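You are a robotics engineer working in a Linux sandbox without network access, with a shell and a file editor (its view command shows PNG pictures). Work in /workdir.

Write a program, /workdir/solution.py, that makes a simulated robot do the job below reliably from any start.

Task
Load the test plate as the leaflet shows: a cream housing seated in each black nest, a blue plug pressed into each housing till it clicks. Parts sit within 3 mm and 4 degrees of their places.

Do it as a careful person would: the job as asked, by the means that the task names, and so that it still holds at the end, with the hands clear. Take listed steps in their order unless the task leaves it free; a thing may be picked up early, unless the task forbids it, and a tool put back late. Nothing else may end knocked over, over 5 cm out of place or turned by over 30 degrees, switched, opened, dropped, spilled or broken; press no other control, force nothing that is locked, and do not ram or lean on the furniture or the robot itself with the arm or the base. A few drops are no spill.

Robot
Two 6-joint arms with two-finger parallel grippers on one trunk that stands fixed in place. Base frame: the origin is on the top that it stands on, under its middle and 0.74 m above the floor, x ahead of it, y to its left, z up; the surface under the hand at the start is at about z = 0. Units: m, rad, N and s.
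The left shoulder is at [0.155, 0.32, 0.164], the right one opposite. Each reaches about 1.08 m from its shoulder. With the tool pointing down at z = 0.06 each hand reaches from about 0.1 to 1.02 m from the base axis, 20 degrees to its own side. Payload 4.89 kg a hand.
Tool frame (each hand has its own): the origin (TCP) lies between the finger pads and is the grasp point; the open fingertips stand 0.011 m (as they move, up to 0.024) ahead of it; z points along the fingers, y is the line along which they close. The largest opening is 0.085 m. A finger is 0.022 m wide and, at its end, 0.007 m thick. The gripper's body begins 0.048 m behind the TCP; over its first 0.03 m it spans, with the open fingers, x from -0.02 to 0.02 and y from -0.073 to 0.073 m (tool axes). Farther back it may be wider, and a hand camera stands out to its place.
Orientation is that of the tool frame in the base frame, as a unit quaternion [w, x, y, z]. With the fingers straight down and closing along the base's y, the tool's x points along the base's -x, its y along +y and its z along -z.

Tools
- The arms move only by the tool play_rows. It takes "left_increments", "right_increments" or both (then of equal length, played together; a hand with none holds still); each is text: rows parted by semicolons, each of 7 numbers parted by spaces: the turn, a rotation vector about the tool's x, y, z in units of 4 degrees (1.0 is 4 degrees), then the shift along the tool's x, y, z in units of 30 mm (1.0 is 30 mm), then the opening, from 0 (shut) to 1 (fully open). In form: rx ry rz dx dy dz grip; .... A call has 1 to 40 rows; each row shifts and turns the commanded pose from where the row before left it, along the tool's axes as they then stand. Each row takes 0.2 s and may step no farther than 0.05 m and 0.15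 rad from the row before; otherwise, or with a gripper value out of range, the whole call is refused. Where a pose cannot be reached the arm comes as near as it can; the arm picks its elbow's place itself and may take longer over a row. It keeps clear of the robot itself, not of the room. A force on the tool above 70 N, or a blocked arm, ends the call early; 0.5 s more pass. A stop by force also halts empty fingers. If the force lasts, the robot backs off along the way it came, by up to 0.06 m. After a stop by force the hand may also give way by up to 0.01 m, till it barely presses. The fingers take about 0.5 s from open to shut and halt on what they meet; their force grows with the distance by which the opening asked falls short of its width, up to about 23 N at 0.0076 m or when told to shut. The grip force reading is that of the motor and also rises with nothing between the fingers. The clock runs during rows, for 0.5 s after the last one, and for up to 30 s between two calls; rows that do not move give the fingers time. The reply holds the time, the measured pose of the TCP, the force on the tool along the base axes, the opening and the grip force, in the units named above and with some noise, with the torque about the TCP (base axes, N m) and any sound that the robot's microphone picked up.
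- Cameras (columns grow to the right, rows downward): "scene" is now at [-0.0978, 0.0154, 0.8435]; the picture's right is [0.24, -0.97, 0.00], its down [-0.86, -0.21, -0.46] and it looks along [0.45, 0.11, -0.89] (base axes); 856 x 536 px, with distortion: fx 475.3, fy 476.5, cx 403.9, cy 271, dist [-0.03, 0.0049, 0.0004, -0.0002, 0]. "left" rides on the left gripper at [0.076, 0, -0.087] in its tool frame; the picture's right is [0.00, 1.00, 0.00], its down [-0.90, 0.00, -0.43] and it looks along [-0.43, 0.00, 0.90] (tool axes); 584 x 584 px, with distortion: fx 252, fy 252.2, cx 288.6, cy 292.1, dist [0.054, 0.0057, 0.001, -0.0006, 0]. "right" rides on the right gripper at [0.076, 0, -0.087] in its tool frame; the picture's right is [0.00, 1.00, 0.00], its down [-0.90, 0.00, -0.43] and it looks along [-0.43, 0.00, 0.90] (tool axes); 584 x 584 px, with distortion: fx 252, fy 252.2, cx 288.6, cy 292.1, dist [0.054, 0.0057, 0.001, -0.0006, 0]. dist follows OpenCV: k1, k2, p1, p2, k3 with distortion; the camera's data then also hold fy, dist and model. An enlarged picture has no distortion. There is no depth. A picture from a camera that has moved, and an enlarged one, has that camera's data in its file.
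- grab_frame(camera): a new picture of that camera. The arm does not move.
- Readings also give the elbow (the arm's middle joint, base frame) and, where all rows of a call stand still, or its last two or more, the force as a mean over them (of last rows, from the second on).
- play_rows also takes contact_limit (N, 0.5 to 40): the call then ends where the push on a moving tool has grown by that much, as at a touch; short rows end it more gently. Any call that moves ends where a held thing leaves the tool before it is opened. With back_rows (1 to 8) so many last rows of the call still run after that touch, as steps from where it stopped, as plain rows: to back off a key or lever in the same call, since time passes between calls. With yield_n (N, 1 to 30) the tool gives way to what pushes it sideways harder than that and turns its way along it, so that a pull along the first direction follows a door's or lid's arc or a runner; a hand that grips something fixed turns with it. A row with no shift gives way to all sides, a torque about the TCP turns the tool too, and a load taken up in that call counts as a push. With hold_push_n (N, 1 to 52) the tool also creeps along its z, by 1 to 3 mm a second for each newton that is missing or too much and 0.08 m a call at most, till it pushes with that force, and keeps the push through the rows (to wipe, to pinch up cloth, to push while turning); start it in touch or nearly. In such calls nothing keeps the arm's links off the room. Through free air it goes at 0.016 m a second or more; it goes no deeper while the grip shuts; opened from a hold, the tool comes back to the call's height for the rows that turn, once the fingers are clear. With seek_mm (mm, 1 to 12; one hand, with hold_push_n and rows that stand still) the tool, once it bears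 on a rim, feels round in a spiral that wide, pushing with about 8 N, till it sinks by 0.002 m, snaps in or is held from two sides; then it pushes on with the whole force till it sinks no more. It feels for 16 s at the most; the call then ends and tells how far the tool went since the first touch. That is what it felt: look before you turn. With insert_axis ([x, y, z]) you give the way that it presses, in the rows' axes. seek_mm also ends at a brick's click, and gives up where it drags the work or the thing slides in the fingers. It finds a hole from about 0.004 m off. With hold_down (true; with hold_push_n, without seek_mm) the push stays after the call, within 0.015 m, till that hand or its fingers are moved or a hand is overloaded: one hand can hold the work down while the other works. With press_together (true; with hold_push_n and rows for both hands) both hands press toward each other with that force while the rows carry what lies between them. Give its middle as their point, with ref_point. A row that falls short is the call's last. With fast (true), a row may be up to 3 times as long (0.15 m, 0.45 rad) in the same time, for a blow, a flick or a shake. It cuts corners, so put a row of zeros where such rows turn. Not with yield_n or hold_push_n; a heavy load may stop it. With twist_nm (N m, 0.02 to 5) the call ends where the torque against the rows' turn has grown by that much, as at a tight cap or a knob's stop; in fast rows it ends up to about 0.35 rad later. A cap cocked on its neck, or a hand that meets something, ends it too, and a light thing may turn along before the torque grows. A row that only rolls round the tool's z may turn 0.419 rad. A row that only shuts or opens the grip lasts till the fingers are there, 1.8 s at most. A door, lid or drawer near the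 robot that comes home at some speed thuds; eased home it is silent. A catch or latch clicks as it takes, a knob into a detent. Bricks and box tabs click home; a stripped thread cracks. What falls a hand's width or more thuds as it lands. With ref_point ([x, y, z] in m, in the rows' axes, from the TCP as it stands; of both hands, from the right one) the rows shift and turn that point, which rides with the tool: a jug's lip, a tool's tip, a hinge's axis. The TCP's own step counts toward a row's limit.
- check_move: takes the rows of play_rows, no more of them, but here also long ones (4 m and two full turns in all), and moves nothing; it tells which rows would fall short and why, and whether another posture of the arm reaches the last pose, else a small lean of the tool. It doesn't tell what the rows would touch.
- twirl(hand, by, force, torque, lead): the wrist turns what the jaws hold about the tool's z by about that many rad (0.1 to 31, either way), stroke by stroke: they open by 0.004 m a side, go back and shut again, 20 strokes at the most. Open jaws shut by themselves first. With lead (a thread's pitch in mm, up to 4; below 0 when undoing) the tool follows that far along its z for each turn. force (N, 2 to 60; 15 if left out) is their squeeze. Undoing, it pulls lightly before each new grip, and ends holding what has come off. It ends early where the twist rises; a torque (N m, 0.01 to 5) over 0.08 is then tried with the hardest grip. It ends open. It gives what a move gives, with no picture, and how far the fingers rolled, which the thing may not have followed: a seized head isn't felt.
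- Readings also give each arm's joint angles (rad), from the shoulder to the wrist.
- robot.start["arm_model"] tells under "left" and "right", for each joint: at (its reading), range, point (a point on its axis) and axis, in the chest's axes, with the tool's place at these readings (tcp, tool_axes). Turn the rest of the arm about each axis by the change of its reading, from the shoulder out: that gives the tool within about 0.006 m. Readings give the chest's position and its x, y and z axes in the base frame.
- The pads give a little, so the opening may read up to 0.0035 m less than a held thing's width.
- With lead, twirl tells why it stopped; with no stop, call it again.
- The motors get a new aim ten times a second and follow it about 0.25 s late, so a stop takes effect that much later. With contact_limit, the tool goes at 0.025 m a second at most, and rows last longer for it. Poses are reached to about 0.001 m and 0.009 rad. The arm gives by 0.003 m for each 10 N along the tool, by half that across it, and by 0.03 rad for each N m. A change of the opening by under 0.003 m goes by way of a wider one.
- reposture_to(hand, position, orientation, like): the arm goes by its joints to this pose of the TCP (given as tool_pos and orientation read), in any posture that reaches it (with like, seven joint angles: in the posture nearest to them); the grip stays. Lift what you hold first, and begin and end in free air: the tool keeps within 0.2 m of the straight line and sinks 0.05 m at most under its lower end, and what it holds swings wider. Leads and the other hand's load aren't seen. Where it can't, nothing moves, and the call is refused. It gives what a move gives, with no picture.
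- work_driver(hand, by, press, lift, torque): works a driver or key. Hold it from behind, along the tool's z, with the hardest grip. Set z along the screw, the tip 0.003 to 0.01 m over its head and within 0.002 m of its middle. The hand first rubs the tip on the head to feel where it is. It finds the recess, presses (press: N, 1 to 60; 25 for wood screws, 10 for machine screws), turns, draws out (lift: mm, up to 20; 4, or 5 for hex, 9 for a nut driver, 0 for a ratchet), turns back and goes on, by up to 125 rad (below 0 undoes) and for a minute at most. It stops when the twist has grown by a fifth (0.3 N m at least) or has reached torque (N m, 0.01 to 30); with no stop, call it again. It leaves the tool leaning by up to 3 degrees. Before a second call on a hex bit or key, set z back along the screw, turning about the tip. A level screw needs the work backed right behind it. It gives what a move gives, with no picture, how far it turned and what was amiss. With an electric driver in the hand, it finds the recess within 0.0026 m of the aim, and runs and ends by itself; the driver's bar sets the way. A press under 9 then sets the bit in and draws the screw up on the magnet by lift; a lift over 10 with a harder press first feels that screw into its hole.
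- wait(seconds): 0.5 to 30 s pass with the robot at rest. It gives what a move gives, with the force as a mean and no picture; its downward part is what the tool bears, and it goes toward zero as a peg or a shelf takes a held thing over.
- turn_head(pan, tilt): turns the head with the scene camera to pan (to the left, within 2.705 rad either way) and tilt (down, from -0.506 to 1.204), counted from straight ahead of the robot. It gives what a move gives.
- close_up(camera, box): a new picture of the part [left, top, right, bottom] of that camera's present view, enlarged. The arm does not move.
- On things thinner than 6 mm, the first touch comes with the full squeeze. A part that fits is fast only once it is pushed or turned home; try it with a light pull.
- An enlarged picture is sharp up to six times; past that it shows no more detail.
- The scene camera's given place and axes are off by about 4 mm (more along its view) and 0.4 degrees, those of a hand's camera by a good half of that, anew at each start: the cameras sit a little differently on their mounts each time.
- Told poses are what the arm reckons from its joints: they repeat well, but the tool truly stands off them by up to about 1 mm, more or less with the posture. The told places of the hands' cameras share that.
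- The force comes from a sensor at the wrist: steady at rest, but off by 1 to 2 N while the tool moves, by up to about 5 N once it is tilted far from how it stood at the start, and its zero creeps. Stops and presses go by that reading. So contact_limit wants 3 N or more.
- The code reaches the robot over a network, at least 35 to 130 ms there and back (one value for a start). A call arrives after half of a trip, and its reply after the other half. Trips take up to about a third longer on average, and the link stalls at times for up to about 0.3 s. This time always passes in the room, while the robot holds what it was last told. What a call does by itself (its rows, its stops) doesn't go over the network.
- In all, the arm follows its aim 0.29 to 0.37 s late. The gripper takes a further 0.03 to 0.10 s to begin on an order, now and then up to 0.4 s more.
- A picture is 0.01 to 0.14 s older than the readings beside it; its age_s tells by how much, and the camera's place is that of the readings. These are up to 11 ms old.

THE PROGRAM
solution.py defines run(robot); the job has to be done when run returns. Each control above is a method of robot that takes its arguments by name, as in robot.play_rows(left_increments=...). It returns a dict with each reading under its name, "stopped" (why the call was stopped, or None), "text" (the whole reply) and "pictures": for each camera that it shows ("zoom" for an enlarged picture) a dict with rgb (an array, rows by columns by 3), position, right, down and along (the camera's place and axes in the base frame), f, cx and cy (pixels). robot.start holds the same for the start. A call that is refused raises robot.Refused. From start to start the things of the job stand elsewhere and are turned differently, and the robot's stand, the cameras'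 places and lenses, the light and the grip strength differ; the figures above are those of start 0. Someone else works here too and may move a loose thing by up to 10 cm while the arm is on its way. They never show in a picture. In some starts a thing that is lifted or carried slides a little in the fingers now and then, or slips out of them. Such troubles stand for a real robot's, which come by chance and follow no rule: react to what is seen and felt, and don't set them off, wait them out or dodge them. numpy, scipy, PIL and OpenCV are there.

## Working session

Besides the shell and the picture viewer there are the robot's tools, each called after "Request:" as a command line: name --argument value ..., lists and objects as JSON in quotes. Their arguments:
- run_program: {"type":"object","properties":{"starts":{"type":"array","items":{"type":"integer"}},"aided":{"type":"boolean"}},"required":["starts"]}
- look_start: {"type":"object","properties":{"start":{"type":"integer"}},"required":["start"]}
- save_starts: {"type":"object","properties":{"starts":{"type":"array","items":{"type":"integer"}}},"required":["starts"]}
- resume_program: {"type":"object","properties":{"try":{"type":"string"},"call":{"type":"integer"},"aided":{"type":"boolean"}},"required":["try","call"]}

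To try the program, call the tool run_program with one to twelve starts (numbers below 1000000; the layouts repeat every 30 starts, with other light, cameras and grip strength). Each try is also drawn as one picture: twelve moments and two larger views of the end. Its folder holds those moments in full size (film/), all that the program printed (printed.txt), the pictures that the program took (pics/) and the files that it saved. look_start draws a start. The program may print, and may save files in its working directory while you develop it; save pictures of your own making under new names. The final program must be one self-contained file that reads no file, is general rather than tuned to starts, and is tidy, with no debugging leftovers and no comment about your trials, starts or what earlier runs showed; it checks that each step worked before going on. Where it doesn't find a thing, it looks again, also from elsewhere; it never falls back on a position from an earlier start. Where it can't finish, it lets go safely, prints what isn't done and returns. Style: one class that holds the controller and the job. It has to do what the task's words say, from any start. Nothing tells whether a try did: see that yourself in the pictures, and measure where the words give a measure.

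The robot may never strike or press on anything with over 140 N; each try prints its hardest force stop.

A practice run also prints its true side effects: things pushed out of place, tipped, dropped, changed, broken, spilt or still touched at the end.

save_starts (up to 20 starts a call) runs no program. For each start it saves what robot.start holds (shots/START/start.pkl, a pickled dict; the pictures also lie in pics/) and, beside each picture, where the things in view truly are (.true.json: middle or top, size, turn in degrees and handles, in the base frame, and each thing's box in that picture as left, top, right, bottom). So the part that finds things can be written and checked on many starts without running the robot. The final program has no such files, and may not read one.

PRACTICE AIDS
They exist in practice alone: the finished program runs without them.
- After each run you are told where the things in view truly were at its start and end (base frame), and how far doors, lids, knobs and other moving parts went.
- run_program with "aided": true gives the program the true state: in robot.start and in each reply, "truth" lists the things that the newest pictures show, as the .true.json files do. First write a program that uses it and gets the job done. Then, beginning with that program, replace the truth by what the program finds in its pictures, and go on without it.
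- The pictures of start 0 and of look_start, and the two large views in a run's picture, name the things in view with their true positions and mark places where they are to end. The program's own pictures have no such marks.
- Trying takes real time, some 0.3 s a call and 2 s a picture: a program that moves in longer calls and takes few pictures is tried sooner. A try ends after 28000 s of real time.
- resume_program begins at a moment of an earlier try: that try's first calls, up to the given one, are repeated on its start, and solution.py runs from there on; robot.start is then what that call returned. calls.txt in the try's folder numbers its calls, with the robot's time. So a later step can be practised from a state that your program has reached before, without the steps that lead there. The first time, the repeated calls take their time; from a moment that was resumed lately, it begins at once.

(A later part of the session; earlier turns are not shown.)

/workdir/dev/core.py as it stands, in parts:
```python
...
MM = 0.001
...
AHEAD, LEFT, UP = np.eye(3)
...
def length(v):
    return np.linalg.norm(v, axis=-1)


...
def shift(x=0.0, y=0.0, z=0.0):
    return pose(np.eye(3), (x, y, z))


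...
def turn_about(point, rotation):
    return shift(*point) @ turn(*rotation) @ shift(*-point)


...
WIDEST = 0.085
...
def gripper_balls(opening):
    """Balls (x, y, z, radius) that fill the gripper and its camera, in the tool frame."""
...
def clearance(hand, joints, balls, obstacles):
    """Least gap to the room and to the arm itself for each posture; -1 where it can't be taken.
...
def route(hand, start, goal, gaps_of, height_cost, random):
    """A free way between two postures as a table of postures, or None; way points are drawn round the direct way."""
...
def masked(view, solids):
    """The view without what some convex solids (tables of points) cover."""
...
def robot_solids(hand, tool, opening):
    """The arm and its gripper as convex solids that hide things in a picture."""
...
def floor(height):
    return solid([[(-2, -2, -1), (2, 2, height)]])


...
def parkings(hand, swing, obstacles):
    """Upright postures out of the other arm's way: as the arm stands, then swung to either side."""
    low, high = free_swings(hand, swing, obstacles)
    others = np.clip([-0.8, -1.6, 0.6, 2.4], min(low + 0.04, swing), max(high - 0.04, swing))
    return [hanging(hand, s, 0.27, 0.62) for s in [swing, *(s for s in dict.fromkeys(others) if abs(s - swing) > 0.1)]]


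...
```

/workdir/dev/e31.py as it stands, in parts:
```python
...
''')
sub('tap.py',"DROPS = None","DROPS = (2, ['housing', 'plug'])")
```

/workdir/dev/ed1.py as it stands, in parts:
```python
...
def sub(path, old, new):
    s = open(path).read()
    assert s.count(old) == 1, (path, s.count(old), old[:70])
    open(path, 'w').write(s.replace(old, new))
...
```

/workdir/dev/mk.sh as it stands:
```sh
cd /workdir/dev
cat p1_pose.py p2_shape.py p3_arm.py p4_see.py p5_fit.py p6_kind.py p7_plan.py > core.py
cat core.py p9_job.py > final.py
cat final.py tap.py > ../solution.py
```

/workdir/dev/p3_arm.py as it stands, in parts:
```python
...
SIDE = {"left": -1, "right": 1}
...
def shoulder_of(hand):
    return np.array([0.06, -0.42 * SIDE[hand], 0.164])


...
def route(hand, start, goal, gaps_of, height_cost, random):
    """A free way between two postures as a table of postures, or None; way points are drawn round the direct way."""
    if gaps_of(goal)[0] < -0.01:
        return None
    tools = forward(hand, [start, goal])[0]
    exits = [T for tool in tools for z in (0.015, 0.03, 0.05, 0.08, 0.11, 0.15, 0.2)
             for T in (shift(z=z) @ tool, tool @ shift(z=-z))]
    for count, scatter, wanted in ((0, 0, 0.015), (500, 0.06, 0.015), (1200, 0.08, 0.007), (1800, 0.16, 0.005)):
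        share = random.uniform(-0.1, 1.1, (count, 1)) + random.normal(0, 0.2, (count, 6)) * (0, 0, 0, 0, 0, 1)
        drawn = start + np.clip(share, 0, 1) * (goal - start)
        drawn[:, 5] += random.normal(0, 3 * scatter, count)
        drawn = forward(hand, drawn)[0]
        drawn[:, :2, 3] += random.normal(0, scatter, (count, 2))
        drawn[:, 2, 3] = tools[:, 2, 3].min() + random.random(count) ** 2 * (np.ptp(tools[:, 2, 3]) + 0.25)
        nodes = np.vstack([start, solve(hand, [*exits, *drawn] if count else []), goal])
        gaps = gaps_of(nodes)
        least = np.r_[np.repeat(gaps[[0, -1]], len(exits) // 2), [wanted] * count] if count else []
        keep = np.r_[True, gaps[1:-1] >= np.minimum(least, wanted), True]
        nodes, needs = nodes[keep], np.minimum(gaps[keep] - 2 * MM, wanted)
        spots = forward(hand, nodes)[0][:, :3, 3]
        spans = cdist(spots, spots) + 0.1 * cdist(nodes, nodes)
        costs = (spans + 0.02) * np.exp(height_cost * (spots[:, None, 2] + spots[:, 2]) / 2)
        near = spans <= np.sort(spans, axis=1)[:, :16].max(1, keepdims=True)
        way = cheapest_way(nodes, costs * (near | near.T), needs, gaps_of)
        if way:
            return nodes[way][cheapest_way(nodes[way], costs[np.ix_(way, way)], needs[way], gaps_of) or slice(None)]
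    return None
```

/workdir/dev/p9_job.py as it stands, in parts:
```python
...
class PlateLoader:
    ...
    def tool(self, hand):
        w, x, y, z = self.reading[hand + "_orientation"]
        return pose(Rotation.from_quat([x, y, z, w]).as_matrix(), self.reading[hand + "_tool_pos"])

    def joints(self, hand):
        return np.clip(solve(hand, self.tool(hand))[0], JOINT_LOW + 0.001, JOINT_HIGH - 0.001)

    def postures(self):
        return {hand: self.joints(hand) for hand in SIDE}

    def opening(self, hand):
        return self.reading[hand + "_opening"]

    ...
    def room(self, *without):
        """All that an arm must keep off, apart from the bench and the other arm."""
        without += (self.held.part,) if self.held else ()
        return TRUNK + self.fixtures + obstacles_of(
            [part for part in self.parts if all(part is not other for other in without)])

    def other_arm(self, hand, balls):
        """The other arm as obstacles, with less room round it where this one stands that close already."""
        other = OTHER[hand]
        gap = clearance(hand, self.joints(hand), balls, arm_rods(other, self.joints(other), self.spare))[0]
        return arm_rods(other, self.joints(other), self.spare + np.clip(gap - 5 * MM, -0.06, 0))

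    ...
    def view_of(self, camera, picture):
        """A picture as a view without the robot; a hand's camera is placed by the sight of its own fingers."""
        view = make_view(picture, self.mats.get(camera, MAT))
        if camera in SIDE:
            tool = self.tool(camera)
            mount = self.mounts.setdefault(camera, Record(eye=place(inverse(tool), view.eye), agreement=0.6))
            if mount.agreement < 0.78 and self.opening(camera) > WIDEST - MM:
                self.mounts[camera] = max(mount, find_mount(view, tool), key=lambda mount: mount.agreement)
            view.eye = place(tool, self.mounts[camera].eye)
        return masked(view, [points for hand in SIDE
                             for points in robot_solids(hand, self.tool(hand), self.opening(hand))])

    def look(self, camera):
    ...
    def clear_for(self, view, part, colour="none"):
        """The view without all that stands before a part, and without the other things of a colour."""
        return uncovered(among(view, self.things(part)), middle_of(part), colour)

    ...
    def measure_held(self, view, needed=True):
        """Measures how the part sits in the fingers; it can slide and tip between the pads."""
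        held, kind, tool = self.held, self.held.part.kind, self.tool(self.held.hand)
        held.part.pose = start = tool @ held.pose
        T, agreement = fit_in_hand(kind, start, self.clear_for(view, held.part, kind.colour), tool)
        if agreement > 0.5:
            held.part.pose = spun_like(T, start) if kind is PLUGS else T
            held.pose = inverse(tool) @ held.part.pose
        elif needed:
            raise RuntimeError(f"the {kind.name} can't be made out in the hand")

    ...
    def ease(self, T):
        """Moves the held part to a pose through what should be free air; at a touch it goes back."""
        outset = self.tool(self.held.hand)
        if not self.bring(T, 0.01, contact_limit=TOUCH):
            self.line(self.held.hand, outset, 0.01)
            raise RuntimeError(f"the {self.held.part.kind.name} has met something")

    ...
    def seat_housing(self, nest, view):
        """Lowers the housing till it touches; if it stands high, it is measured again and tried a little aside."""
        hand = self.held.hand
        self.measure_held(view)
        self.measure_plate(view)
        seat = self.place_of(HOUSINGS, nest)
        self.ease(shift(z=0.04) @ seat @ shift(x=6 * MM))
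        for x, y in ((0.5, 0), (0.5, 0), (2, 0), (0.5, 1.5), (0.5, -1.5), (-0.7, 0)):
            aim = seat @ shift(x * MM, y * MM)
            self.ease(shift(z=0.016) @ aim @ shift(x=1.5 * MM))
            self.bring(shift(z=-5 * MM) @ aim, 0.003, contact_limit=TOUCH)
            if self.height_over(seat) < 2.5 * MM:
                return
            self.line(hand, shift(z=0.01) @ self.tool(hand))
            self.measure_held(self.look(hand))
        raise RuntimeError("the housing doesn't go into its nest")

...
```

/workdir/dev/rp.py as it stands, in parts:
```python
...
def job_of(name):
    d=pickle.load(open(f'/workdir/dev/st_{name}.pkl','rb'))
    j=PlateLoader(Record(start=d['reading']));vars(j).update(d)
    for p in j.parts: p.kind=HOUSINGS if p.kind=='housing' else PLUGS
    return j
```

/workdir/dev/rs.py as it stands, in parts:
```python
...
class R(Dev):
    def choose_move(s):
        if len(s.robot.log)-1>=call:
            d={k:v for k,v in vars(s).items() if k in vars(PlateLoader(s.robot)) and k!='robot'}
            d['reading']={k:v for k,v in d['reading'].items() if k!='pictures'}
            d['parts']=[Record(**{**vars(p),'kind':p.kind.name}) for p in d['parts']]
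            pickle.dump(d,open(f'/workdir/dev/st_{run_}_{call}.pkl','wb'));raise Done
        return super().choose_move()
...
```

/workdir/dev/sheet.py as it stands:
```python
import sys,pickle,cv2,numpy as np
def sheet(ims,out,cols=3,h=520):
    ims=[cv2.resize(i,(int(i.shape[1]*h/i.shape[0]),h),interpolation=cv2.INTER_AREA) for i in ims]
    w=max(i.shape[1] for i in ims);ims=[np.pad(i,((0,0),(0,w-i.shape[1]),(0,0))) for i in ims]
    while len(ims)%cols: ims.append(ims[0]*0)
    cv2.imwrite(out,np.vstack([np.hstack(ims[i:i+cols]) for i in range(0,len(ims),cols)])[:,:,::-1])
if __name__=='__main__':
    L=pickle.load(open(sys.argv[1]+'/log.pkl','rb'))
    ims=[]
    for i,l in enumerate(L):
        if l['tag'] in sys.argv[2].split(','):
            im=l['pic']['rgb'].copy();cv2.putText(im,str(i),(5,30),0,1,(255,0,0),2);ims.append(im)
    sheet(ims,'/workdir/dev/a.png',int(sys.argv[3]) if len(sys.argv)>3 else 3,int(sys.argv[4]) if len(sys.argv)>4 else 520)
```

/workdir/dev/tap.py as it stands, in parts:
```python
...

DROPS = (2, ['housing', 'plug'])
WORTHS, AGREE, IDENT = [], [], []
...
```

```bash
cd /workdir/dev; cat p6_kind.py p7_plan.py; ps aux | grep python | head; cat ib.py ib2.py; ls -la ib_*; cat /tmp/bash_jobs.1000/4bc6c60669b2/stdout | tail
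```

```text
# ---------------------------------------------------------------- the two kinds of part

QUARTER = np.pi / 2
ON_SIDE = [turn(x=QUARTER), turn(x=-QUARTER)]


def pinch(point, frame, width, cost, spare=27.0, inset=8.0, aside=0.0):
    """A grasp along the frame's -z, closing along its y, on a point inset from the fingertips (mm)."""
    tool = shift(*np.multiply(point, MM)) @ frame @ DOWN @ shift(aside * MM, 0, inset * MM - fingertip(width * MM))
    return Record(tool=tool, width=width * MM, opening=min((width + spare) * MM, WIDEST), cost=cost)


def fits_round(grasp, model):
    """Whether the gripper has room round the part, both open and shut."""
    def gap(opening):
        balls = gripper_balls(opening)
        return room_gaps(place(grasp.tool, balls[:, :3]), balls[:, 3], [solid(model.boxes)]).min()
    return gap(grasp.opening) > 2 * MM and gap(grasp.width) > -2.5 * MM


def housing_grasps():
    """Across the flat sides from any way round, and on the slab under the tube for one on its side.

    For narrow places there are grasps from above all along the housing, with the hand only just open.
    """
    sides = [(6, 42), (-8, 42), (20, 42), (6, 52), (-12, 54), (30, 52), (36, 40), (10, 26), (-35, 26), (-50, 26)]
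    for pitch, flip in itertools.product(np.arange(24) * 15 * DEGREE, (0, np.pi)):
        frame = turn(y=pitch) @ turn(z=flip)
        across = [pinch((x, 0, z), frame, 51, np.hypot(x - 6, z - 42) / 60) for x, z in sides]
        along = [pinch((x, 0, 23.5), turn(x=QUARTER) @ frame, 18.5, 0.5, 9, 2) for x in range(-36, -61, -4)]
        yield from [grasp for grasp in across if fits_round(grasp, HOUSING)][:3]
        yield from [grasp for grasp in along if fits_round(grasp, HOUSING)][:1]
    for x, flip in itertools.product(np.arange(-58, 67, 4), (0, np.pi)):
        z, width = (33, 51) if x < -20 else (48, 51) if x < 48 else (80, 30 if x < 56 else 26)
        grasp = pinch((x, 0, z), turn(z=flip), width, 0.6 + abs(x - 6) / 60, 12)
        if fits_round(grasp, HOUSING):
            yield grasp


def plug_grasps():
    """On the knob with the pads above the flange; for one that has toppled on the rim, end to end or aslant."""
    for pitch in np.arange(-5, 6) * 11 * DEGREE:
        aside = 8 * np.sin(pitch)
        inset = (7.5 - (11 - abs(aside)) * abs(np.sin(pitch))) / np.cos(pitch)
        yield pinch((0, 0, 20.5), turn(y=pitch), 18, 0, 27, inset, aside)
    for pitch in np.arange(4, 21) * 15 * DEGREE:
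        yield pinch((0, 0, 8.75), turn(y=pitch), 29, 0.5, 20, 4)
    for side in ON_SIDE:
        yield pinch((0, 0, 13), side, 26, 0.6, 20, 5)
    for side, pitch in itertools.product((1, -1), np.arange(12) * 30 * DEGREE):
        yield pinch((0, 0, 12.2), turn(x=side * QUARTER / 2) @ turn(y=pitch), 30, 1.2, 16, 6)


def carried(balls, T):
    return np.c_[place(T, balls[:, :3]), balls[:, 3]]


def grasp_table(grasps, balls, spins):
    """The grasps as tables, repeated for each spin about z that leaves the part the same."""
    grasps = [Record(**{**vars(grasp), "tool": turn(z=spin * 2 * np.pi / spins) @ grasp.tool})
              for spin, grasp in itertools.product(range(spins), grasps)]
    return Record(
        spins=spins, **{name: np.array([vars(grasp)[name] for grasp in grasps]) for name in vars(grasps[0])},
        open=np.array([gripper_balls(grasp.opening) for grasp in grasps]),
        shut=np.array([gripper_balls(grasp.width) for grasp in grasps]),
        loaded=np.array([np.vstack([gripper_balls(grasp.width), carried(balls, inverse(grasp.tool))])
                         for grasp in grasps]))


def tipped(*degrees):
    return [turn(y=angle * DEGREE) for angle in degrees]


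def every_way_up(count):
    """Turns that bring evenly spread sides of a thing to the top."""
    return [turn(y=np.arccos(1 - (2 * k + 1) / count)) @ turn(z=2.4 * k) for k in range(count)]


HOUSING_BALLS = np.array(block((-50, -17, 17, 50), (0,), (25, 52, 80))) @ np.eye(3, 4) * MM + (0, 0, 0, 0.026)
PLUG_BALLS = np.array([(0, 0, 13, 15)]) * MM

# rests: how a part may lie on level ground; tumbles: how else it may lie, leaning on something.
# stands: how it may be put down on the bench, the most useful first.
HOUSINGS = Record(
    name="housing", model=HOUSING, colour="cream", core=0.035, reach=0.047, hover=0.1, backing=0.015, leeway=4.5 * MM,
    cover=0.65, balls=HOUSING_BALLS,
    boxes=np.array([[(-70.5, -26, 0), (46, 26, 67)], [(-73.5, -19, 51), (-27, 19, 89.5)],
                    [(-27, -14.5, 66), (10, 14.5, 80.6)], [(11.3, -15, 66), (47, 15, 86)],
                    [(46, -18, 11), (73.5, 18, 67)], [(46, -13, 66), (73.5, 13, 93)],
                    [(38, 6, 85), (53, 12, 104.5)]]) * MM,
    grasps=grasp_table(housing_grasps(), HOUSING_BALLS, 1),
    rests=lying(HOUSING, 24, *tipped(0, 90, -90, 180), *ON_SIDE), tumbles=lying(HOUSING, 18, *every_way_up(100)),
    stands=[lying(HOUSING, 8, *turns) for turns in (tipped(0, -10.5), tipped(90), ON_SIDE)])
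PLUGS = Record(
    name="plug", model=PLUG, colour="blue", core=0.012, reach=0.02, hover=0.08, backing=0.0, leeway=6 * MM,
    cover=0.35, balls=PLUG_BALLS, boxes=PLUG.boxes, grasps=grasp_table(plug_grasps(), PLUG_BALLS, 16),
    rests=lying(PLUG, 1, *tipped(0, 180)) + lying(PLUG, 16, *tipped(57, 110)),
    tumbles=lying(PLUG, 16, *tipped(25, 45, 70, 90, 125, 150)),
    stands=[lying(PLUG, 8 if tilt else 1, *tipped(tilt)) for tilt in (0, 57, 110, 135)])

# Where a housing sits on the plate, and a plug in its housing.
SEATS = [shift(-19.5 * MM, y * MM, 31 * MM) @ turn(z=np.pi) for y in NEST_Y]
PORT = shift(-4.9 * MM, 0, 72.5 * MM)


# ---------------------------------------------------------------- planning

def floor(height):
    return solid([[(-2, -2, -1), (2, 2, height)]])


def obstacles_of(parts):
    return [solid(part.kind.boxes, part.pose, part.margin) for part in parts]


def new_part(kind, T, margin=0.0):
    """margin: how far off the pose may be; doubts: added to the cost of grasps that have failed."""
    return Record(kind=kind, pose=T, margin=margin, nest=None, clicked=False, handled=0,
                  doubts=dict.fromkeys(SIDE, 0.0))


def middle_of(part):
    return place(part.pose, part.kind.model.middle)


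def fixtures_of(plate, leaflet, wall):
    """The plate, the leaflet, the walls ahead and to the right, and the next work place with its own leaflet."""
    border = plate[1, 3] - 0.38
    return [solid(PLATE.boxes, plate),
            solid([[(-0.004, -0.22, 0), (0.01, 0.22, 0.308)]], leaflet @ turn(y=np.arctan2(150, 264)), 0.004),
            solid([[(wall, -2, 0), (2, 2, 2)], [(-2, -2, 0), (2, border - 0.73, 2)],
                   [(plate[0, 3] - 0.14, -2, 0), (2, border, 0.14)], [(wall - 0.25, -2, 0), (2, border, 0.28)]])]


def parkings(hand, swing, obstacles):
    """Upright postures out of the other arm's way: as the arm stands, then swung to either side."""
    low, high = free_swings(hand, swing, obstacles)
    others = np.clip([-0.8, -1.6, 0.6, 2.4], min(low + 0.04, swing), max(high - 0.04, swing))
    return [hanging(hand, s, 0.27, 0.62) for s in [swing, *(s for s in dict.fromkeys(others) if abs(s - swing) > 0.1)]]


def access(hand, kind, T, obstacles, swings, wanted=True):
    """What each wanted grasp costs this arm on a part at T (infinite where it fails), with its postures.

    The open hand has to get in and out along its own axis, and the part has to come up, either
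    straight or back along the hand.
    """
    grasps = kind.grasps
    tools = T @ grasps.tool
    lean = angle_between(tools[:, :3, 2], -UP)

    def tested(cost, poses, balls, room):
        alive = np.flatnonzero(np.isfinite(cost))
        joints, cost = solve(hand, poses[alive]), cost.copy()
        joints[(joints[:, 0] < swings[0]) | (joints[:, 0] > swings[1])] = np.nan
        gaps = clearance(hand, joints, balls[alive], room)
        cost[alive] += np.where(gaps > 2 * MM, 0.1 * ramp(gaps, 0.025, 0) ** 2, np.inf)
        return cost

    joints = np.nan_to_num(solve(hand, tools))
    strain = np.maximum(0.25 - np.minimum(joints - JOINT_LOW, JOINT_HIGH - joints), 0).sum(1)
    cost = np.where(wanted & (lean < 63 * DEGREE), 1.2 * lean ** 2 + 0.4 * lean + 2 * strain, np.inf)
    cost = tested(cost, tools, grasps.shut, obstacles + [floor(0)])
    cost = tested(cost, tools, grasps.shut[:, -1:], [solid(kind.boxes, T)])
    for back in np.linspace(0, kind.hover, 4):
        cost = tested(cost, tools @ shift(z=-back), grasps.open, obstacles + [floor(0)])
    cost = tested(cost, shift(z=0.025) @ tools, grasps.shut, obstacles)
    raised = shift(z=0.025) @ T @ shift(x=kind.backing) @ grasps.tool
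    lifts = np.array([shift(z=0.03) @ raised, raised @ shift(z=-0.04), shift(z=0.11) @ tools])
    costs = np.array([tested(cost + 0.1 * number, lift, grasps.loaded, obstacles + [floor(0.02)])
                      for number, lift in enumerate(lifts)])
    return Record(cost=costs.min(0), joints=joints, lifts=lifts[costs.argmin(0), np.arange(len(tools))])


def plan_looks(point, eyes, obstacles, postures, random):
    """For each hand a posture from which its camera sees a point from near, and a parking for the other arm.

    It keeps away from the eyes: the places from which the point has been seen before.
    """
    target = np.array([0.04, 0, 0.22])
    sight = np.linspace(CAMERA[:3, 3], target, 12)[4:8]
    balls = np.vstack([gripper_balls(WIDEST), np.c_[sight, [0.01] * len(sight)]])
    eighths = np.arange(8) * np.pi / 4
    tools = np.array([shift(*point) @ turn(z=way) @ turn(y=lean) @ turn(z=roll) @ DOWN @ shift(*-target)
                      for lean in (0.1, 0.35, 0.65) for way in eighths for roll in eighths])
    looks = []
    for hand, other in OTHER.items():
        joints = solve(hand, tools)
        low, high = free_swings(hand, postures[hand][0], obstacles)
        joints[(joints[:, 0] < low) | (joints[:, 0] > high)] = np.nan
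        costs = angle_between(tools[:, :3, 2], -UP) + 0.15 * length(joints - postures[hand])
        costs += 0.3 * random.random(len(costs))
        for eye in eyes:
            costs += ramp(length((tools @ CAMERA)[:, :3, 3] - eye), 0.15, 0)
        for parking in parkings(other, postures[other][0], obstacles):
            free = np.flatnonzero(clearance(hand, joints, balls, obstacles + arm_rods(other, parking)) > 0.015)
            if len(free):
                best = free[costs[free].argmin()]
                looks.append(Record(hand=hand, cost=costs[best], postures={hand: joints[best], other: parking}))
                break
    return looks


def plan_moves(part, goals, obstacles, postures, hands=SIDE, favoured=-1):
    """Ways to bring a part to one of the goal poses, the cheapest first.

    The obstacles leave the part out; postures tells how both arms stand. A plug may be taken at
    one spin and left at another. The favoured grasp is kept unless another is much better.
    """
    kind, moves = part.kind, []
    own = obstacles_of([part])
    eyes = (part.pose @ kind.grasps.tool @ shift(z=-kind.hover) @ CAMERA)[:, :3, 3]
    hidden_there = room_gaps(np.linspace(eyes, middle_of(part), 14)[:-1], 6 * MM, obstacles).min(0) < 0
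    liking = kind.grasps.cost + 0.4 * hidden_there - 0.25 * (np.arange(len(eyes)) == favoured)

    def by_spin(table):
        return table.reshape(kind.grasps.spins, -1, *table.shape[1:])

    for hand in hands:
        other, present = OTHER[hand], postures[hand]
        before, after = (free_swings(hand, present[0], room) for room in (obstacles + own, obstacles))
        for number, parking in enumerate(parkings(other, postures[other][0], obstacles + own)):
            room = obstacles + arm_rods(other, parking)
            take = access(hand, kind, part.pose, room, before)
            outset = by_spin(take.cost + liking + part.doubts[hand] + 0.05 * length(take.joints - present))
            wanted = np.tile(np.isfinite(outset).any(0), kind.grasps.spins)
            for goal in goals if wanted.any() else []:
                leave = access(hand, kind, goal, room, after, wanted)
                costs = outset[:, None] + by_spin(leave.cost) + 0.15 * (number > 0)
                costs += 0.08 * length(by_spin(take.joints)[:, None] - by_spin(leave.joints))
                *spins, grasp = np.unravel_index(costs.argmin(), costs.shape)
                first, second = np.multiply(spins, costs.shape[2]) + grasp
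                if np.isfinite(costs.min()):
                    moves.append(Record(
                        part=part, goal=goal, nest=None, hand=hand, cost=costs.min(), first=first, second=second,
                        lift=take.lifts[first], hover=leave.lifts[second],
                        postures={hand: leave.joints[second], other: parking}))
            if any(move.hand == hand and move.cost < 0.9 for move in moves):
                break
    return sorted(moves, key=lambda move: move.cost)


agent    11281  0.0  0.0   4320  2660 ?        S    06:13   0:00 grep python
# in-hand benchmark
exec(open('rp.py').read())
import re
part,nparts=int(sys.argv[1]),int(sys.argv[2]);kindname=sys.argv[3]
out=[]
for d in sorted(glob.glob('/workdir/runs/03[1-4]*'))[part::nparts]:
    L=pickle.load(open(d+'/tap.pkl','rb'));N=open(d+'/notes.txt').read().split('\n')
    if not any('held' in l for l in N): continue
    pl=[l for l in N if 'leaflet [' in l][-1];P=np.array(eval(pl.split('plate ')[1].split(']')[0]+']'));lf=np.array(eval(pl.split('leaflet ')[1]))/1000
    plate=shift(*(np.round((P[:2]-(5,15))/50)*50+(5,15))/1000);lf=shift(lf[0],lf[1],0)
    ref=None
    for a in N:
        m=re.match(r'\[(\d+) t\d+\] place housing\[(.*?)\] y([-\d.]+) .*err\[(.*?)\]',a)
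        if m: ref=np.array(eval(m[4]))
        n=re.match(r'\[(\d+) t\d+\] held '+kindname+r'\[(.*?)\] y([-\d.]+) t([\d.]+) .*err\[(.*?)\] y(\S+) t(\d+) ([\d.]+) moved \[(.*?)\]',a)
        if not n: continue
        i=int(n[1]);kind=PLUGS if kindname=='plug' else HOUSINGS
        if (kind is PLUGS and L[i][0]!='close_up') or int(n[7])>20: continue
        v=view_at(L,i);st=state(L,i);est=np.array(eval(n[2]))/1000;true=est-np.array(eval(n[5]))/1000
        start=shift(*est-v.tool[:3,:3]@np.array(eval(n[9]))/1000)@turn(z=float(n[3])*DEGREE)@shift(*-kind.model.middle)
        things=[(solids_of(BOARD,lf)[0],'cream blue')]+[(u,'') for u in solids_of(PLATE,plate)[4::4]]
        for t in v.truth:
            if length(np.array(t['centre'])-true)<0.003: continue
            if 'valve housing' in t['name']: things+=[(p,'cream') for p in solids_of(HOUSING,hpose(t))]
            if 'test plug' in t['name']: things+=[(p,'blue') for p in solids_of(PLUG,shift(*t['centre'])@shift(z=-.013))]
        mid=place(start,kind.model.middle)
        A=uncovered(among(v,things),mid,kind.colour)
        w=Record(**vars(v));w.clear=np.zeros_like(v.clear);w.clear[3:-3,3:-3]=1
        w=masked(w,[p for h in SIDE for p in robot_solids(h,tool_of(st,h),st[h+'_opening']) if length(p-v.eye).min()<length(mid-v.eye)+.02])
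        B=uncovered(among(w,things),mid)
        res=[]
        for k,view in enumerate((A,B)):
            if k and (A.clear==B.clear).all(): res.append(res[0]);continue
            T,ag=fit_in_hand(kind,start,view,v.tool);e=(place(T,kind.model.middle)-true)*1000
            res.append([*(e-(ref if kind is PLUGS else 0))[:2],e[2],angle_between(T[:3,2],UP)/DEGREE-int(n[7]),ag,shown_share(kind.model,start,view)])
        out.append((d[14:],i,np.array(res)))
pickle.dump(out,open(f'ib_{kindname}{part}.pkl','wb'))
import pickle,sys,numpy as np
o=sum((pickle.load(open(f'ib_{sys.argv[1]}{k}.pkl','rb')) for k in (0,1)),[]);R=np.array([r[2] for r in o]);h=np.hypot(R[...,0],R[...,1])
print(len(o),'mean',h.mean(0).round(2),'>2:',(h>2).sum(0),'>3:',(h>3).sum(0),'tilt',abs(R[...,3]).mean(0).round(2),'agree',R[...,4].mean(0).round(2),R[...,4].min(0).round(2))
for (n,i,r),hh in zip(o,h):
    if hh.max()>2.4 or r[:,4].min()<.6 or np.ptp(hh)>1: print(n,i,*[np.round(x,1) for x in r])
-rw-r--r-- 1 agent agent 9346 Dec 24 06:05 ib_plug0.pkl
-rw-r--r-- 1 agent agent 9488 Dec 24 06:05 ib_plug1.pkl
031_start89 112 [-3.4 -0.9 -1.9 -0.2  0.9  0.8] [-3.4 -0.9 -1.9 -0.2  0.9  0.8]
032_start83 127 [-2.6  0.7 -1.2  0.1  0.9  0.8] [-2.6  0.7 -1.2  0.1  0.9  0.8]
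032_start90 99 [-3.  -0.3 -1.9  0.3  0.9  0.8] [-3.  -0.3 -1.9  0.3  0.9  0.8]
033_start101 87 [ 3.3  0.8 -4.9  2.8  0.9  0.6] [ 1.5  0.8 -1.   0.2  0.9  0.7]
034_start104 261 [-6.5  0.9 -1.  -0.9  0.9  0.3] [-3.4  0.8 -0.5 -1.5  0.9  1. ]
034_start106 111 [-3.3 -3.8  2.5  7.3  0.9  0.7] [-3.3 -3.8  2.5  7.3  0.9  0.7]
034_start106 189 [0.3 0.  5.2 7.2 0.  0. ] [ 1.7  0.1 -0.2  0.2  0.9  0.9]
034_start106 207 [1.2 0.1 3.9 6.2 0.  0. ] [ 1.4 -0.  -0.2  0.4  0.9  0.9]
034_start106 227 [2.5 1.1 3.1 7.2 0.  0. ] [ 1.8  0.4 -1.  -1.1  0.8  0.9]
034_start106 245 [1.6 0.5 3.9 2.2 0.  0. ] [ 1.4  0.7 -1.2  0.1  0.8  0.9]
```

View /workdir/start0/pics/000_scene.png

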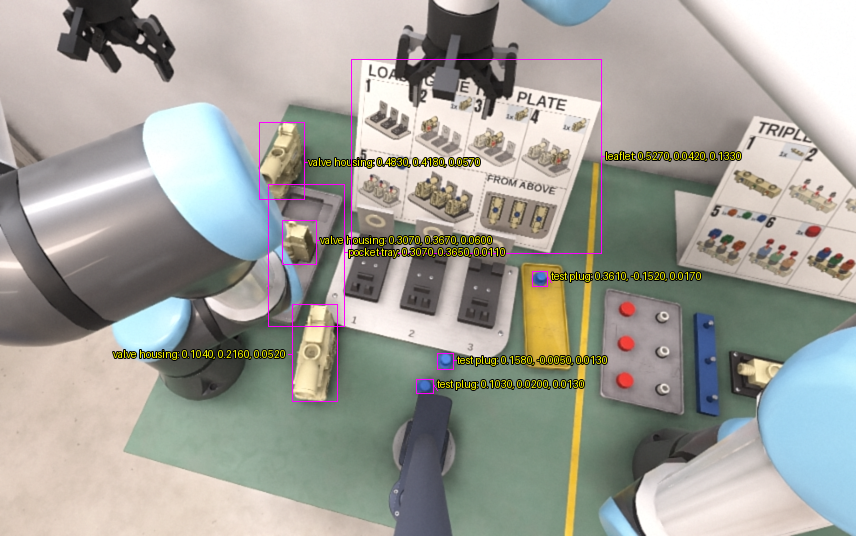

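```bash
cd /workdir; ls; ls start0 start0/pics; ls runs | tail -15; ls runs/033_start101; cat dev/w8.py; cat dev/rp.py; cat dev/n.sh
```

```text
dev
pics
runs
shots
solution.py
start0
start0:
pics

start0/pics:
000_left.json
000_left.png
000_right.json
000_right.png
000_scene.json
000_scene.png
033_start98
033_start99
034_start103
034_start104
034_start105
034_start106
034_start107
034_start108
034_start109
034_start110
034_start111
034_start112
034_start113
034_start114
035_start114
calls.txt
film
film.png
notes.txt
pics
printed.txt
solution.py
tap.pkl
import pickle,glob,numpy as np
for d in sorted(glob.glob('/workdir/runs/03[1-4]*')):
    L=pickle.load(open(d+'/tap.pkl','rb'))
    last={};plate=None
    for n,a,r in L:
        tr=r.get('truth') or [];tr=tr.get('things',[]) if isinstance(tr,dict) else tr
        for t in tr:
            if 'plate' in t['name']: plate=np.array(t['centre'])
    py=[l for l in open(d+'/notes.txt') if ' plate [' in l]
    P=np.median([[float(v) for v in l.split('plate [')[1].split(']')[0].split(',')[:2]] for l in py],0)
    P=np.round((P-(5,15))/50)*50+(5,15)
    for n,a,r in L:
        tr=r.get('truth') or [];tr=tr.get('things',[]) if isinstance(tr,dict) else tr
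        for t in tr:
            if 'housing' in t['name'] and abs(t['centre'][2]-0.083)<0.002:
                c=np.array(t['centre'][:2])*1000-P+(20,0);k=round(c[1]/110);c[1]-=110*k
                last[k]=(round(c[0]),round(c[1]),round((t['yaw'])%360-180))
    if any(np.hypot(x,y)>1.9 or abs(a)>1 for x,y,a in last.values()): print(d[14:],P,last)
# offline helpers: load a tap, rebuild views, draw overlays
import sys,pickle,glob
sys.path.insert(0,'/workdir/dev')
exec(open('/workdir/dev/final.py').read())
from sheet import sheet
def heading(T): return np.arctan2(T[1, 0], T[0, 0])
def load(run):
    d=glob.glob(f'/workdir/runs/{run}*')[0];return pickle.load(open(d+'/tap.pkl','rb'))
def decode(r):
    r=dict(r)
    if r.get('pictures'): r['pictures']={c:{**p,'rgb':cv2.imdecode(p['rgb'],1)} for c,p in r['pictures'].items()}
    return r
def tool_of(r,h):
    w,x,y,z=r[h+'_orientation'];return pose(Rotation.from_quat([x,y,z,w]).as_matrix(),r[h+'_tool_pos'])
def state(L,i):
    while 'left_tool_pos' not in L[i][2]: i-=1
    return L[i][2]
def campose(p): return pose(Rotation.from_matrix(np.c_[p['right'],p['down'],p['along']]).as_matrix(),p['position'])
_M={}
def mount(L,h):
    if (id(L),h) not in _M:
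        I=[i for i,(n,a,r) in enumerate(L[:24]) if n=='start' or (n=='grab_frame' and a['camera']==h)][:3]
        m=max((find_mount(make_view(decode(L[i][2])['pictures'][h],MAT),tool_of(state(L,i),h)) for i in I),key=lambda m:m.agreement);m.L=L;_M[id(L),h]=m
    return _M[id(L),h]
def view_at(L,i):
    name,args,r=L[i];r=decode(r);cam=args['camera'];pic=r['pictures']['zoom' if name=='close_up' else cam]
    j=i
    while L[j][0]!='grab_frame': j-=1
    mat=mat_colour(decode(L[j][2])['pictures'][cam]['rgb']);st=state(L,i)
    v=make_view(pic,MAT if mat is None else mat)
    st=dict(st)
    if cam in SIDE:
        v.eye=place(tool_of(st,cam),mount(L,cam).eye)
    v=masked(v,[p for h in SIDE for p in robot_solids(h,tool_of(st,h),st[h+'_opening'])]);v.rgb=pic['rgb'];v.cam=cam
    v.tool=tool_of(st,cam) if cam in SIDE else None
    tr=r.get('truth') or [];v.truth=tr.get('things',[]) if isinstance(tr,dict) else tr
    return v
def hpose(t): return shift(*t['centre'])@turn(z=t['yaw']*DEGREE)@turn(y=-t['tilt']*DEGREE)@shift(*-HOUSING.middle)
def overlay(v,items,scale=2,crop=None,dim=True):
    im=cv2.resize(v.rgb,None,fx=scale,fy=scale,interpolation=cv2.INTER_CUBIC)
    if dim: im=(im*(0.6+0.4*cv2.resize(v.clear,None,fx=scale,fy=scale))[...,None]).astype(np.uint8)
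    for model,T,col in items:
        p,_=visible_edges(model,T,v,False)
        for q in project(v,p)[0]: cv2.circle(im,tuple(np.int32((q+.5)*scale*8-4)),8,col,-1,cv2.LINE_AA,3)
    if crop is not None:
        px=project(v,crop)[0];a=np.maximum(px.min(0)-25,0)*scale;b=(px.max(0)+25)*scale;im=im[int(a[1]):int(b[1]),int(a[0]):int(b[0])]
    return im
def mm(v): return np.round(np.asarray(v)*1000,1).tolist()

def job_of(name):
    d=pickle.load(open(f'/workdir/dev/st_{name}.pkl','rb'))
    j=PlateLoader(Record(start=d['reading']));vars(j).update(d)
    for p in j.parts: p.kind=HOUSINGS if p.kind=='housing' else PLUGS
    return j
# n.sh run from to : notes between call numbers
awk -v a=${2:-0} -v b=${3:-9999} '{n=substr($1,2)+0; if(n>=a&&n<=b) print}' /workdir/runs/$1/notes.txt | sed 's/the commanded pose is now the measured one//; s/np.float64//g; s/, /,/g; s/\[.contact_limit.\]//' | cut -c1-${4:-190}
```

```bash
cd /workdir/dev; mkdir -p old/v35; cp p[1-9]_*.py tap.py old/v35/; cat > e40.py <<'EOF'
exec(open('ed1.py').read())
sub('p6_kind.py','shift(-19.5 * MM, y * MM, 31 * MM)','shift(-21.8 * MM, y * MM, 31 * MM)')
sub('p9_job.py','''        self.ease(shift(z=0.04) @ seat @ shift(x=6 * MM))
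        for x, y in ((0.5, 0), (0.5, 0), (2, 0), (0.5, 1.5), (0.5, -1.5), (-0.7, 0)):
            aim = seat @ shift(x * MM, y * MM)
            self.ease(shift(z=0.016) @ aim @ shift(x=1.5 * MM))
''','''        self.ease(shift(z=0.04) @ seat @ shift(x=4 * MM))
        for x, y in ((0, 0), (-1, 0), (-1, 1.4), (-1, -1.4), (1, 0), (-2, 0)):
            aim = seat @ shift(x * MM, y * MM)
            self.ease(shift(z=0.016) @ aim)
''')
sub('p9_job.py','''        return masked(view, [points for hand in SIDE
                             for points in robot_solids(hand, self.tool(hand), self.opening(hand))])
''','''        solids = [points for hand in SIDE for points in robot_solids(hand, self.tool(hand), self.opening(hand))]
        return masked(view, [points for points in solids if not self.held or length(points - view.eye).min() < 0.16])
''')
sub('p9_job.py','''        """A picture as a view without the robot; a hand's camera is placed by the sight of its own fingers."""
''','''        """A picture as a view without the robot, unless that is far behind a held part.

        A hand's camera is placed by the sight of its own fingers.
        """
''')
sub('p9_job.py','self.clear_for(view, held.part, kind.colour), tool)','self.clear_for(view, held.part), tool)')
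sub('p3_arm.py','''    exits = [T for tool in tools for z in (0.015, 0.03, 0.05, 0.08, 0.11, 0.15, 0.2)
             for T in (shift(z=z) @ tool, tool @ shift(z=-z))]
''','''    exits = [T for tool in tools for z in (0.015, 0.03, 0.05, 0.08, 0.11, 0.15, 0.2)
             for T in (shift(z=z) @ tool, tool @ shift(z=-z),
                       *(turn_about(shoulder_of(hand), way * z * UP) @ tool for way in (-2.5, 2.5)))]
''')
sub('tap.py',"DROPS = (2, ['housing', 'plug'])","DROPS = None")
EOF
python e40.py; sh mk.sh; cat w7.py; cat w9.py; cat w10.py; ls ib_*
```

```text
exec(open('rp.py').read())
L=load('034_start104')
for i in (263,264,265): print(i,[l[:500] for l in L[i][2]['text'].split('\n') if not l.startswith(('left','right','chest','head','t:','truth','  ','{'))][:6])
ims=[]
for i in range(257,len(L)):
    if L[i][0] in ('grab_frame','close_up'):
        v=view_at(L,i);ims.append(v.rgb)
        print(i,[(t['name'][-7:],mm(t['centre']),t['yaw'],t['tilt']) for t in v.truth if ('housing' in t['name'] or 'test plug' in t['name']) and t['centre'][1]<0.3])
sheet(ims,'a.png',3,584)
import cv2,numpy as np
im=cv2.imread('/workdir/runs/035_start114/pics/139_zoom.png');print(im.shape)
g=cv2.cvtColor(im,cv2.COLOR_BGR2GRAY).astype(np.float32);s=im.shape[0]/700
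from scipy import ndimage
def line(a,b):
    a,b=np.array(a)*s,np.array(b)*s;n=np.array([b[1]-a[1],a[0]-b[0]]);n/=np.linalg.norm(n);P=[]
    for t in np.linspace(0,1,40):
        p=a+(b-a)*t;o=np.arange(-6,6.01,.1);q=p+o[:,None]*n
        v=ndimage.map_coordinates(g,q[:,::-1].T,order=3);P.append(q[v.argmin()])
    vx,vy,x,y=cv2.fitLine(np.float32(P),cv2.DIST_HUBER,0,.01,.01).ravel();return np.cross([x,y,1],[x+vx,y+vy,1])
top=line((90,160),(640,168));bot=line((160,483),(540,487));lef=line((65,180),(72,410));rig=line((654,190),(638,415))
C=[np.cross(a,b) for a,b in ((top,lef),(top,rig),(bot,rig),(bot,lef))];C=np.float32([c[:2]/c[2] for c in C])
k=5;W,Hh=348,198.5
H=cv2.getPerspectiveTransform(C,np.float32([(0,0),(W,0),(W,Hh),(0,Hh)])*k+20)
R=cv2.warpPerspective(im,H,(int(W*k+40),int(Hh*k+40)),flags=cv2.INTER_CUBIC)
G=cv2.cvtColor(R,cv2.COLOR_BGR2GRAY).astype(float)
for yc in (110,0,-110):
    c=int((174-yc)*k+20);p=G[:,c-25:c+25].mean(1)
    m=[i for i in range(3,len(p)-3) if p[i]==p[i-3:i+4].min() and p[max(i-10,0):i+11].max()-p[i]>15]
    print(yc,[round(72-(i-20)/k,1) for i in m])
    b=(R[...,0].astype(int)-R[...,2]>30);b[:,:c-120]=0;b[:,c+120:]=0;ys,xs=np.nonzero(b);print(' plug',round(72-((ys.min()+ys.max())/2-20)/k,2),round(174-((xs.min()+xs.max())/2-20)/k,2),np.ptp(ys)/k,np.ptp(xs)/k)
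cv2.imwrite('a.png',R)
exec(open('rp.py').read())
import re
rows=[]
for d in sorted(glob.glob('/workdir/runs/03[1-4]*')):
    L=pickle.load(open(d+'/tap.pkl','rb'));N=open(d+'/notes.txt').read().split('\n')
    for a,b in zip(N,N[1:]):
        m=re.match(r'\[(\d+) t\d+\] plate \[([-\d.]+), ([-\d.]+)\] ([-\d.]+)',a);n=re.match(r'\[(\d+) t\d+\] place (\w+)\[(.*?)\] y([-\d.]+) .*err\[(.*?)\] y([-\d.]+)',b)
        if not(m and n): continue
        i=int(m[1]);P=np.array([float(m[2]),float(m[3])]);Pt=np.round((P-(5,15))/50)*50+(5,15)
        err=np.array(eval(n[5]));est=np.array(eval(n[3]))
        while L[i][0]!='grab_frame': i-=1
        pic=L[i][2]['pictures'][L[i][1]['camera']];s=unit(est/1000-np.array(pic['position']))
        nxt=L[i+1][0] if i+1<len(L) else ''
        if abs(err).max()<4: rows.append([n[2]=='plug',L[i][1]['camera']=='left',nxt=='close_up',*s[:2],*(P-Pt),*err[:2],wrap((float(n[4])-float(n[6]))*DEGREE)/DEGREE,*(est[:2]-err[:2]-Pt)])
R=np.array(rows,float);np.save('rel.npy',R)
def show(t,k):
    r=R[k]
    if len(r)>3: print(f'{t:34s} n={len(r):3d} plate {r[:,5:7].mean(0).round(2)} sd {r[:,5:7].std(0).round(2)} err {r[:,7:9].mean(0).round(2)} plate-err {(r[:,5:7]-r[:,7:9]).mean(0).round(2)} sd {(r[:,5:7]-r[:,7:9]).std(0).round(2)} true x {r[:,10].mean():.2f} sd {r[:,10].std():.2f}')
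for nm,k in (('housing after seat',(R[:,0]==0)&(R[:,2]==0)),('housing before plug',(R[:,0]==0)&(R[:,2]==1)),('plug',R[:,0]==1)):
    show(nm,k)
    show('  look +x',k&(R[:,3]>0.15));show('  look -x',k&(R[:,3]<-0.15));show('  look +y',k&(R[:,4]>0.2));show('  look -y',k&(R[:,4]<-0.2))
    show('  left',k&(R[:,1]==1));show('  right',k&(R[:,1]==0))
ib_housing0.pkl
ib_housing1.pkl
ib_plug0.pkl
ib_plug1.pkl
```

```bash
cd /workdir/dev; sh n.sh 034_start110 0 40 170 | head -50; sh n.sh 034_start104 250 400 200
```

```text
[18 t42] plate [353.1,63.0,-0.0] 0.0 True leaflet [533.3,99.1,0.1]
[18 t42] mounts {'left': ([-2.2,-0.5,-3.0],0.86),'right': ([-1.0,1.2,4.0],0.8)}
[18 t42] identify [0.31,0.41,0.45,0.35,0.37,0.3]
[18 t42] found housing[159.2,226.2,54.0] y-8.7 t8.0 | err[1.2,-1.8,3.0] y-11.0 t11
[18 t42] found housing[479.3,173.7,51.7] y81.4 t0.8 | err[-0.7,0.7,-0.3] y82.0 t0
[18 t42] found housing[402.9,379.0,55.6] y-89.3 t1.3 | err[-1.1,-0.0,-4.4] y-90.0 t0
[18 t42] found plug[242.9,-159.0,13.7] y0.3 t2.9 | err[-2.1,-2.0,0.7] y-49.0 t0
[18 t42] found plug[461.9,-117.3,12.9] y0.2 t8.9 | err[-1.1,0.7,-2.1] y-54.0 t13
[18 t42] found plug[383.4,-177.5,16.3] y-0.1 t4.5 | err[-1.6,-2.5,-0.7] y-157.0 t0
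[21 t61] plate [353.4,63.2,-0.0] 0.0 True leaflet [533.3,97.9,0.2]
[21 t61] mounts {'left': ([-2.2,-0.5,-3.0],0.86),'right': ([-1.0,1.2,4.0],0.8)}
[21 t61] MOVE right housing [166.0,223.7] > 0 [333.9,173.2] cost 0.60 lean 8 g4 11.8s
[22 t79] RECOVER RuntimeError: no free way for the left arm
[22 t79] MOVE right housing [166.0,223.7] > 0 [333.9,173.2] cost 0.77 lean 8 g0 11.8s
[22 t79] RECOVER RuntimeError: no free way for the left arm
[22 t79] MOVE right housing [480.0,173.7] > 0 [333.9,173.2] cost 1.59 lean 1 g155 14.5s
[26 t116] again housing[478.9,171.7,52.7] y82.0 t0.9 | err[-1.1,-1.3,0.7] y82.0 t0 ([0.6],[])
[29 t125]   grip 0.032
[33 t135] held housing[318.0,174.3,136.9] y178.5 t1.3 | err[-0.0,0.3,-0.1] y179.0 t1 0.74 moved [-1.1,0.2,1.5] [ 0.3 -0.8  1.1]
[33 t135] plate [354.8,65.9] -0.07 [0.75]
[36 t144]   stop left [-0.1,0.6,3.9] [0.2,-1.1,0.3] [] 
[40 t148] plate [354.7,66.0] -0.05 [0.75]
[40 t148] place housing[334.6,177.0,83.2] y180.0 t0.0 | err[-0.4,-0.0,0.2] y-180.0 t0 [0.57] 0.98
[40 t148] MOVE right housing [403.4,380.0] > 1 [335.2,66.0] cost 0.29 lean 1 g4 7.4s
[253 t622] again plug[141.6,141.6,16.1] y134.6 t57.4 | err[-0.4,0.6,1.1] y172.0 t59 ([0.58],[]) ([0.8],[])
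[256 t630]   grip 0.018
[260 t637] plate [304.8,365.8] 0.04 [0.78]
[260 t637] place housing[285.7,254.9,83.2] y-179.8 t0.0 | err[1.7,-0.1,0.2] y180.0 t0 [0.57] 0.98
[261 t637] held plug[283.3,256.9,168.9] y179.6 t0.7 | err[-4.7,0.9,-1.1] y-180.0 t2 0.91 moved [-2.5,0.7,5.4] [ 0.   0.7 -0. ]
[264 t644]   stop left [-0.3,1.0,13.9] [1.3,1.7,1.6] [] 
[265 t658]   stop left [-6.0,-4.8,-7.9] [1.3,1.8,1.3] ['heard: snap'] ['hold_push_n','seek_mm','insert_axis']
[269 t662] plate [304.5,365.9] 0.02 [0.72]
[269 t662] place plug[287.5,255.7,116.5] y-179.8 t0.0 | err[-0.5,5.7,0.5] y-177.0 t0 [0.32] 0.81
```

```bash
cd /workdir/dev; python ib2.py housing | cut -c1-150; cat > w12.py <<'EOF'
exec(open('rp.py').read())
import time
j=job_of('034_start110_21')
hand='left';balls=gripper_balls(WIDEST)
print(j.joints(hand).round(2))
for s in (-0.8,-1.6,0.6):
  for g in parkings(hand,j.joints(hand)[0],j.room()):
    obstacles=j.room()+[floor(0.025)]+j.other_arm(hand,balls)
    t=time.time();w=route(hand,j.joints(hand),g,lambda q:clearance(hand,q,balls,obstacles),-1.5,j.random)
    print(g.round(2),None if w is None else len(w),round(time.time()-t,1),clearance(hand,[j.joints(hand),g],balls,obstacles).round(4))
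  break
m=j.choose_move();print(m.hand,{h:p.round(2) for h,p in m.postures.items()})
EOF
python w12.py
```

```text
151 mean [0.69 0.67] >2: [0 0] >3: [0 0] tilt [0.46 0.45] agree [0.74 0.73] [0.65 0.65]
[-0.2  -0.24  0.99  0.76  1.57  0.  ]
[-0.2  -0.24  0.99  0.76  1.57 -0.  ] None 0.0 [-0.0157 -0.0157]
[-0.8  -0.24  0.99  0.76  1.57 -0.  ] 4 0.3 [-0.0157  0.03  ]
[-1.6  -0.24  0.99  0.76  1.57  0.  ] 2 0.0 [-0.0157  0.03  ]
[ 0.6  -0.24  0.99  0.76  1.57 -0.  ] 4 0.3 [-0.0157  0.03  ]
[ 2.4  -0.24  0.99  0.76  1.57  0.  ] 3 0.3 [-0.0157  0.03  ]
right {'right': array([0.94, 0.5 , 1.63, 2.13, 1.57, 0.94]), 'left': array([ 0.6 , -0.24,  0.99,  0.76,  1.57, -0.  ])}
```

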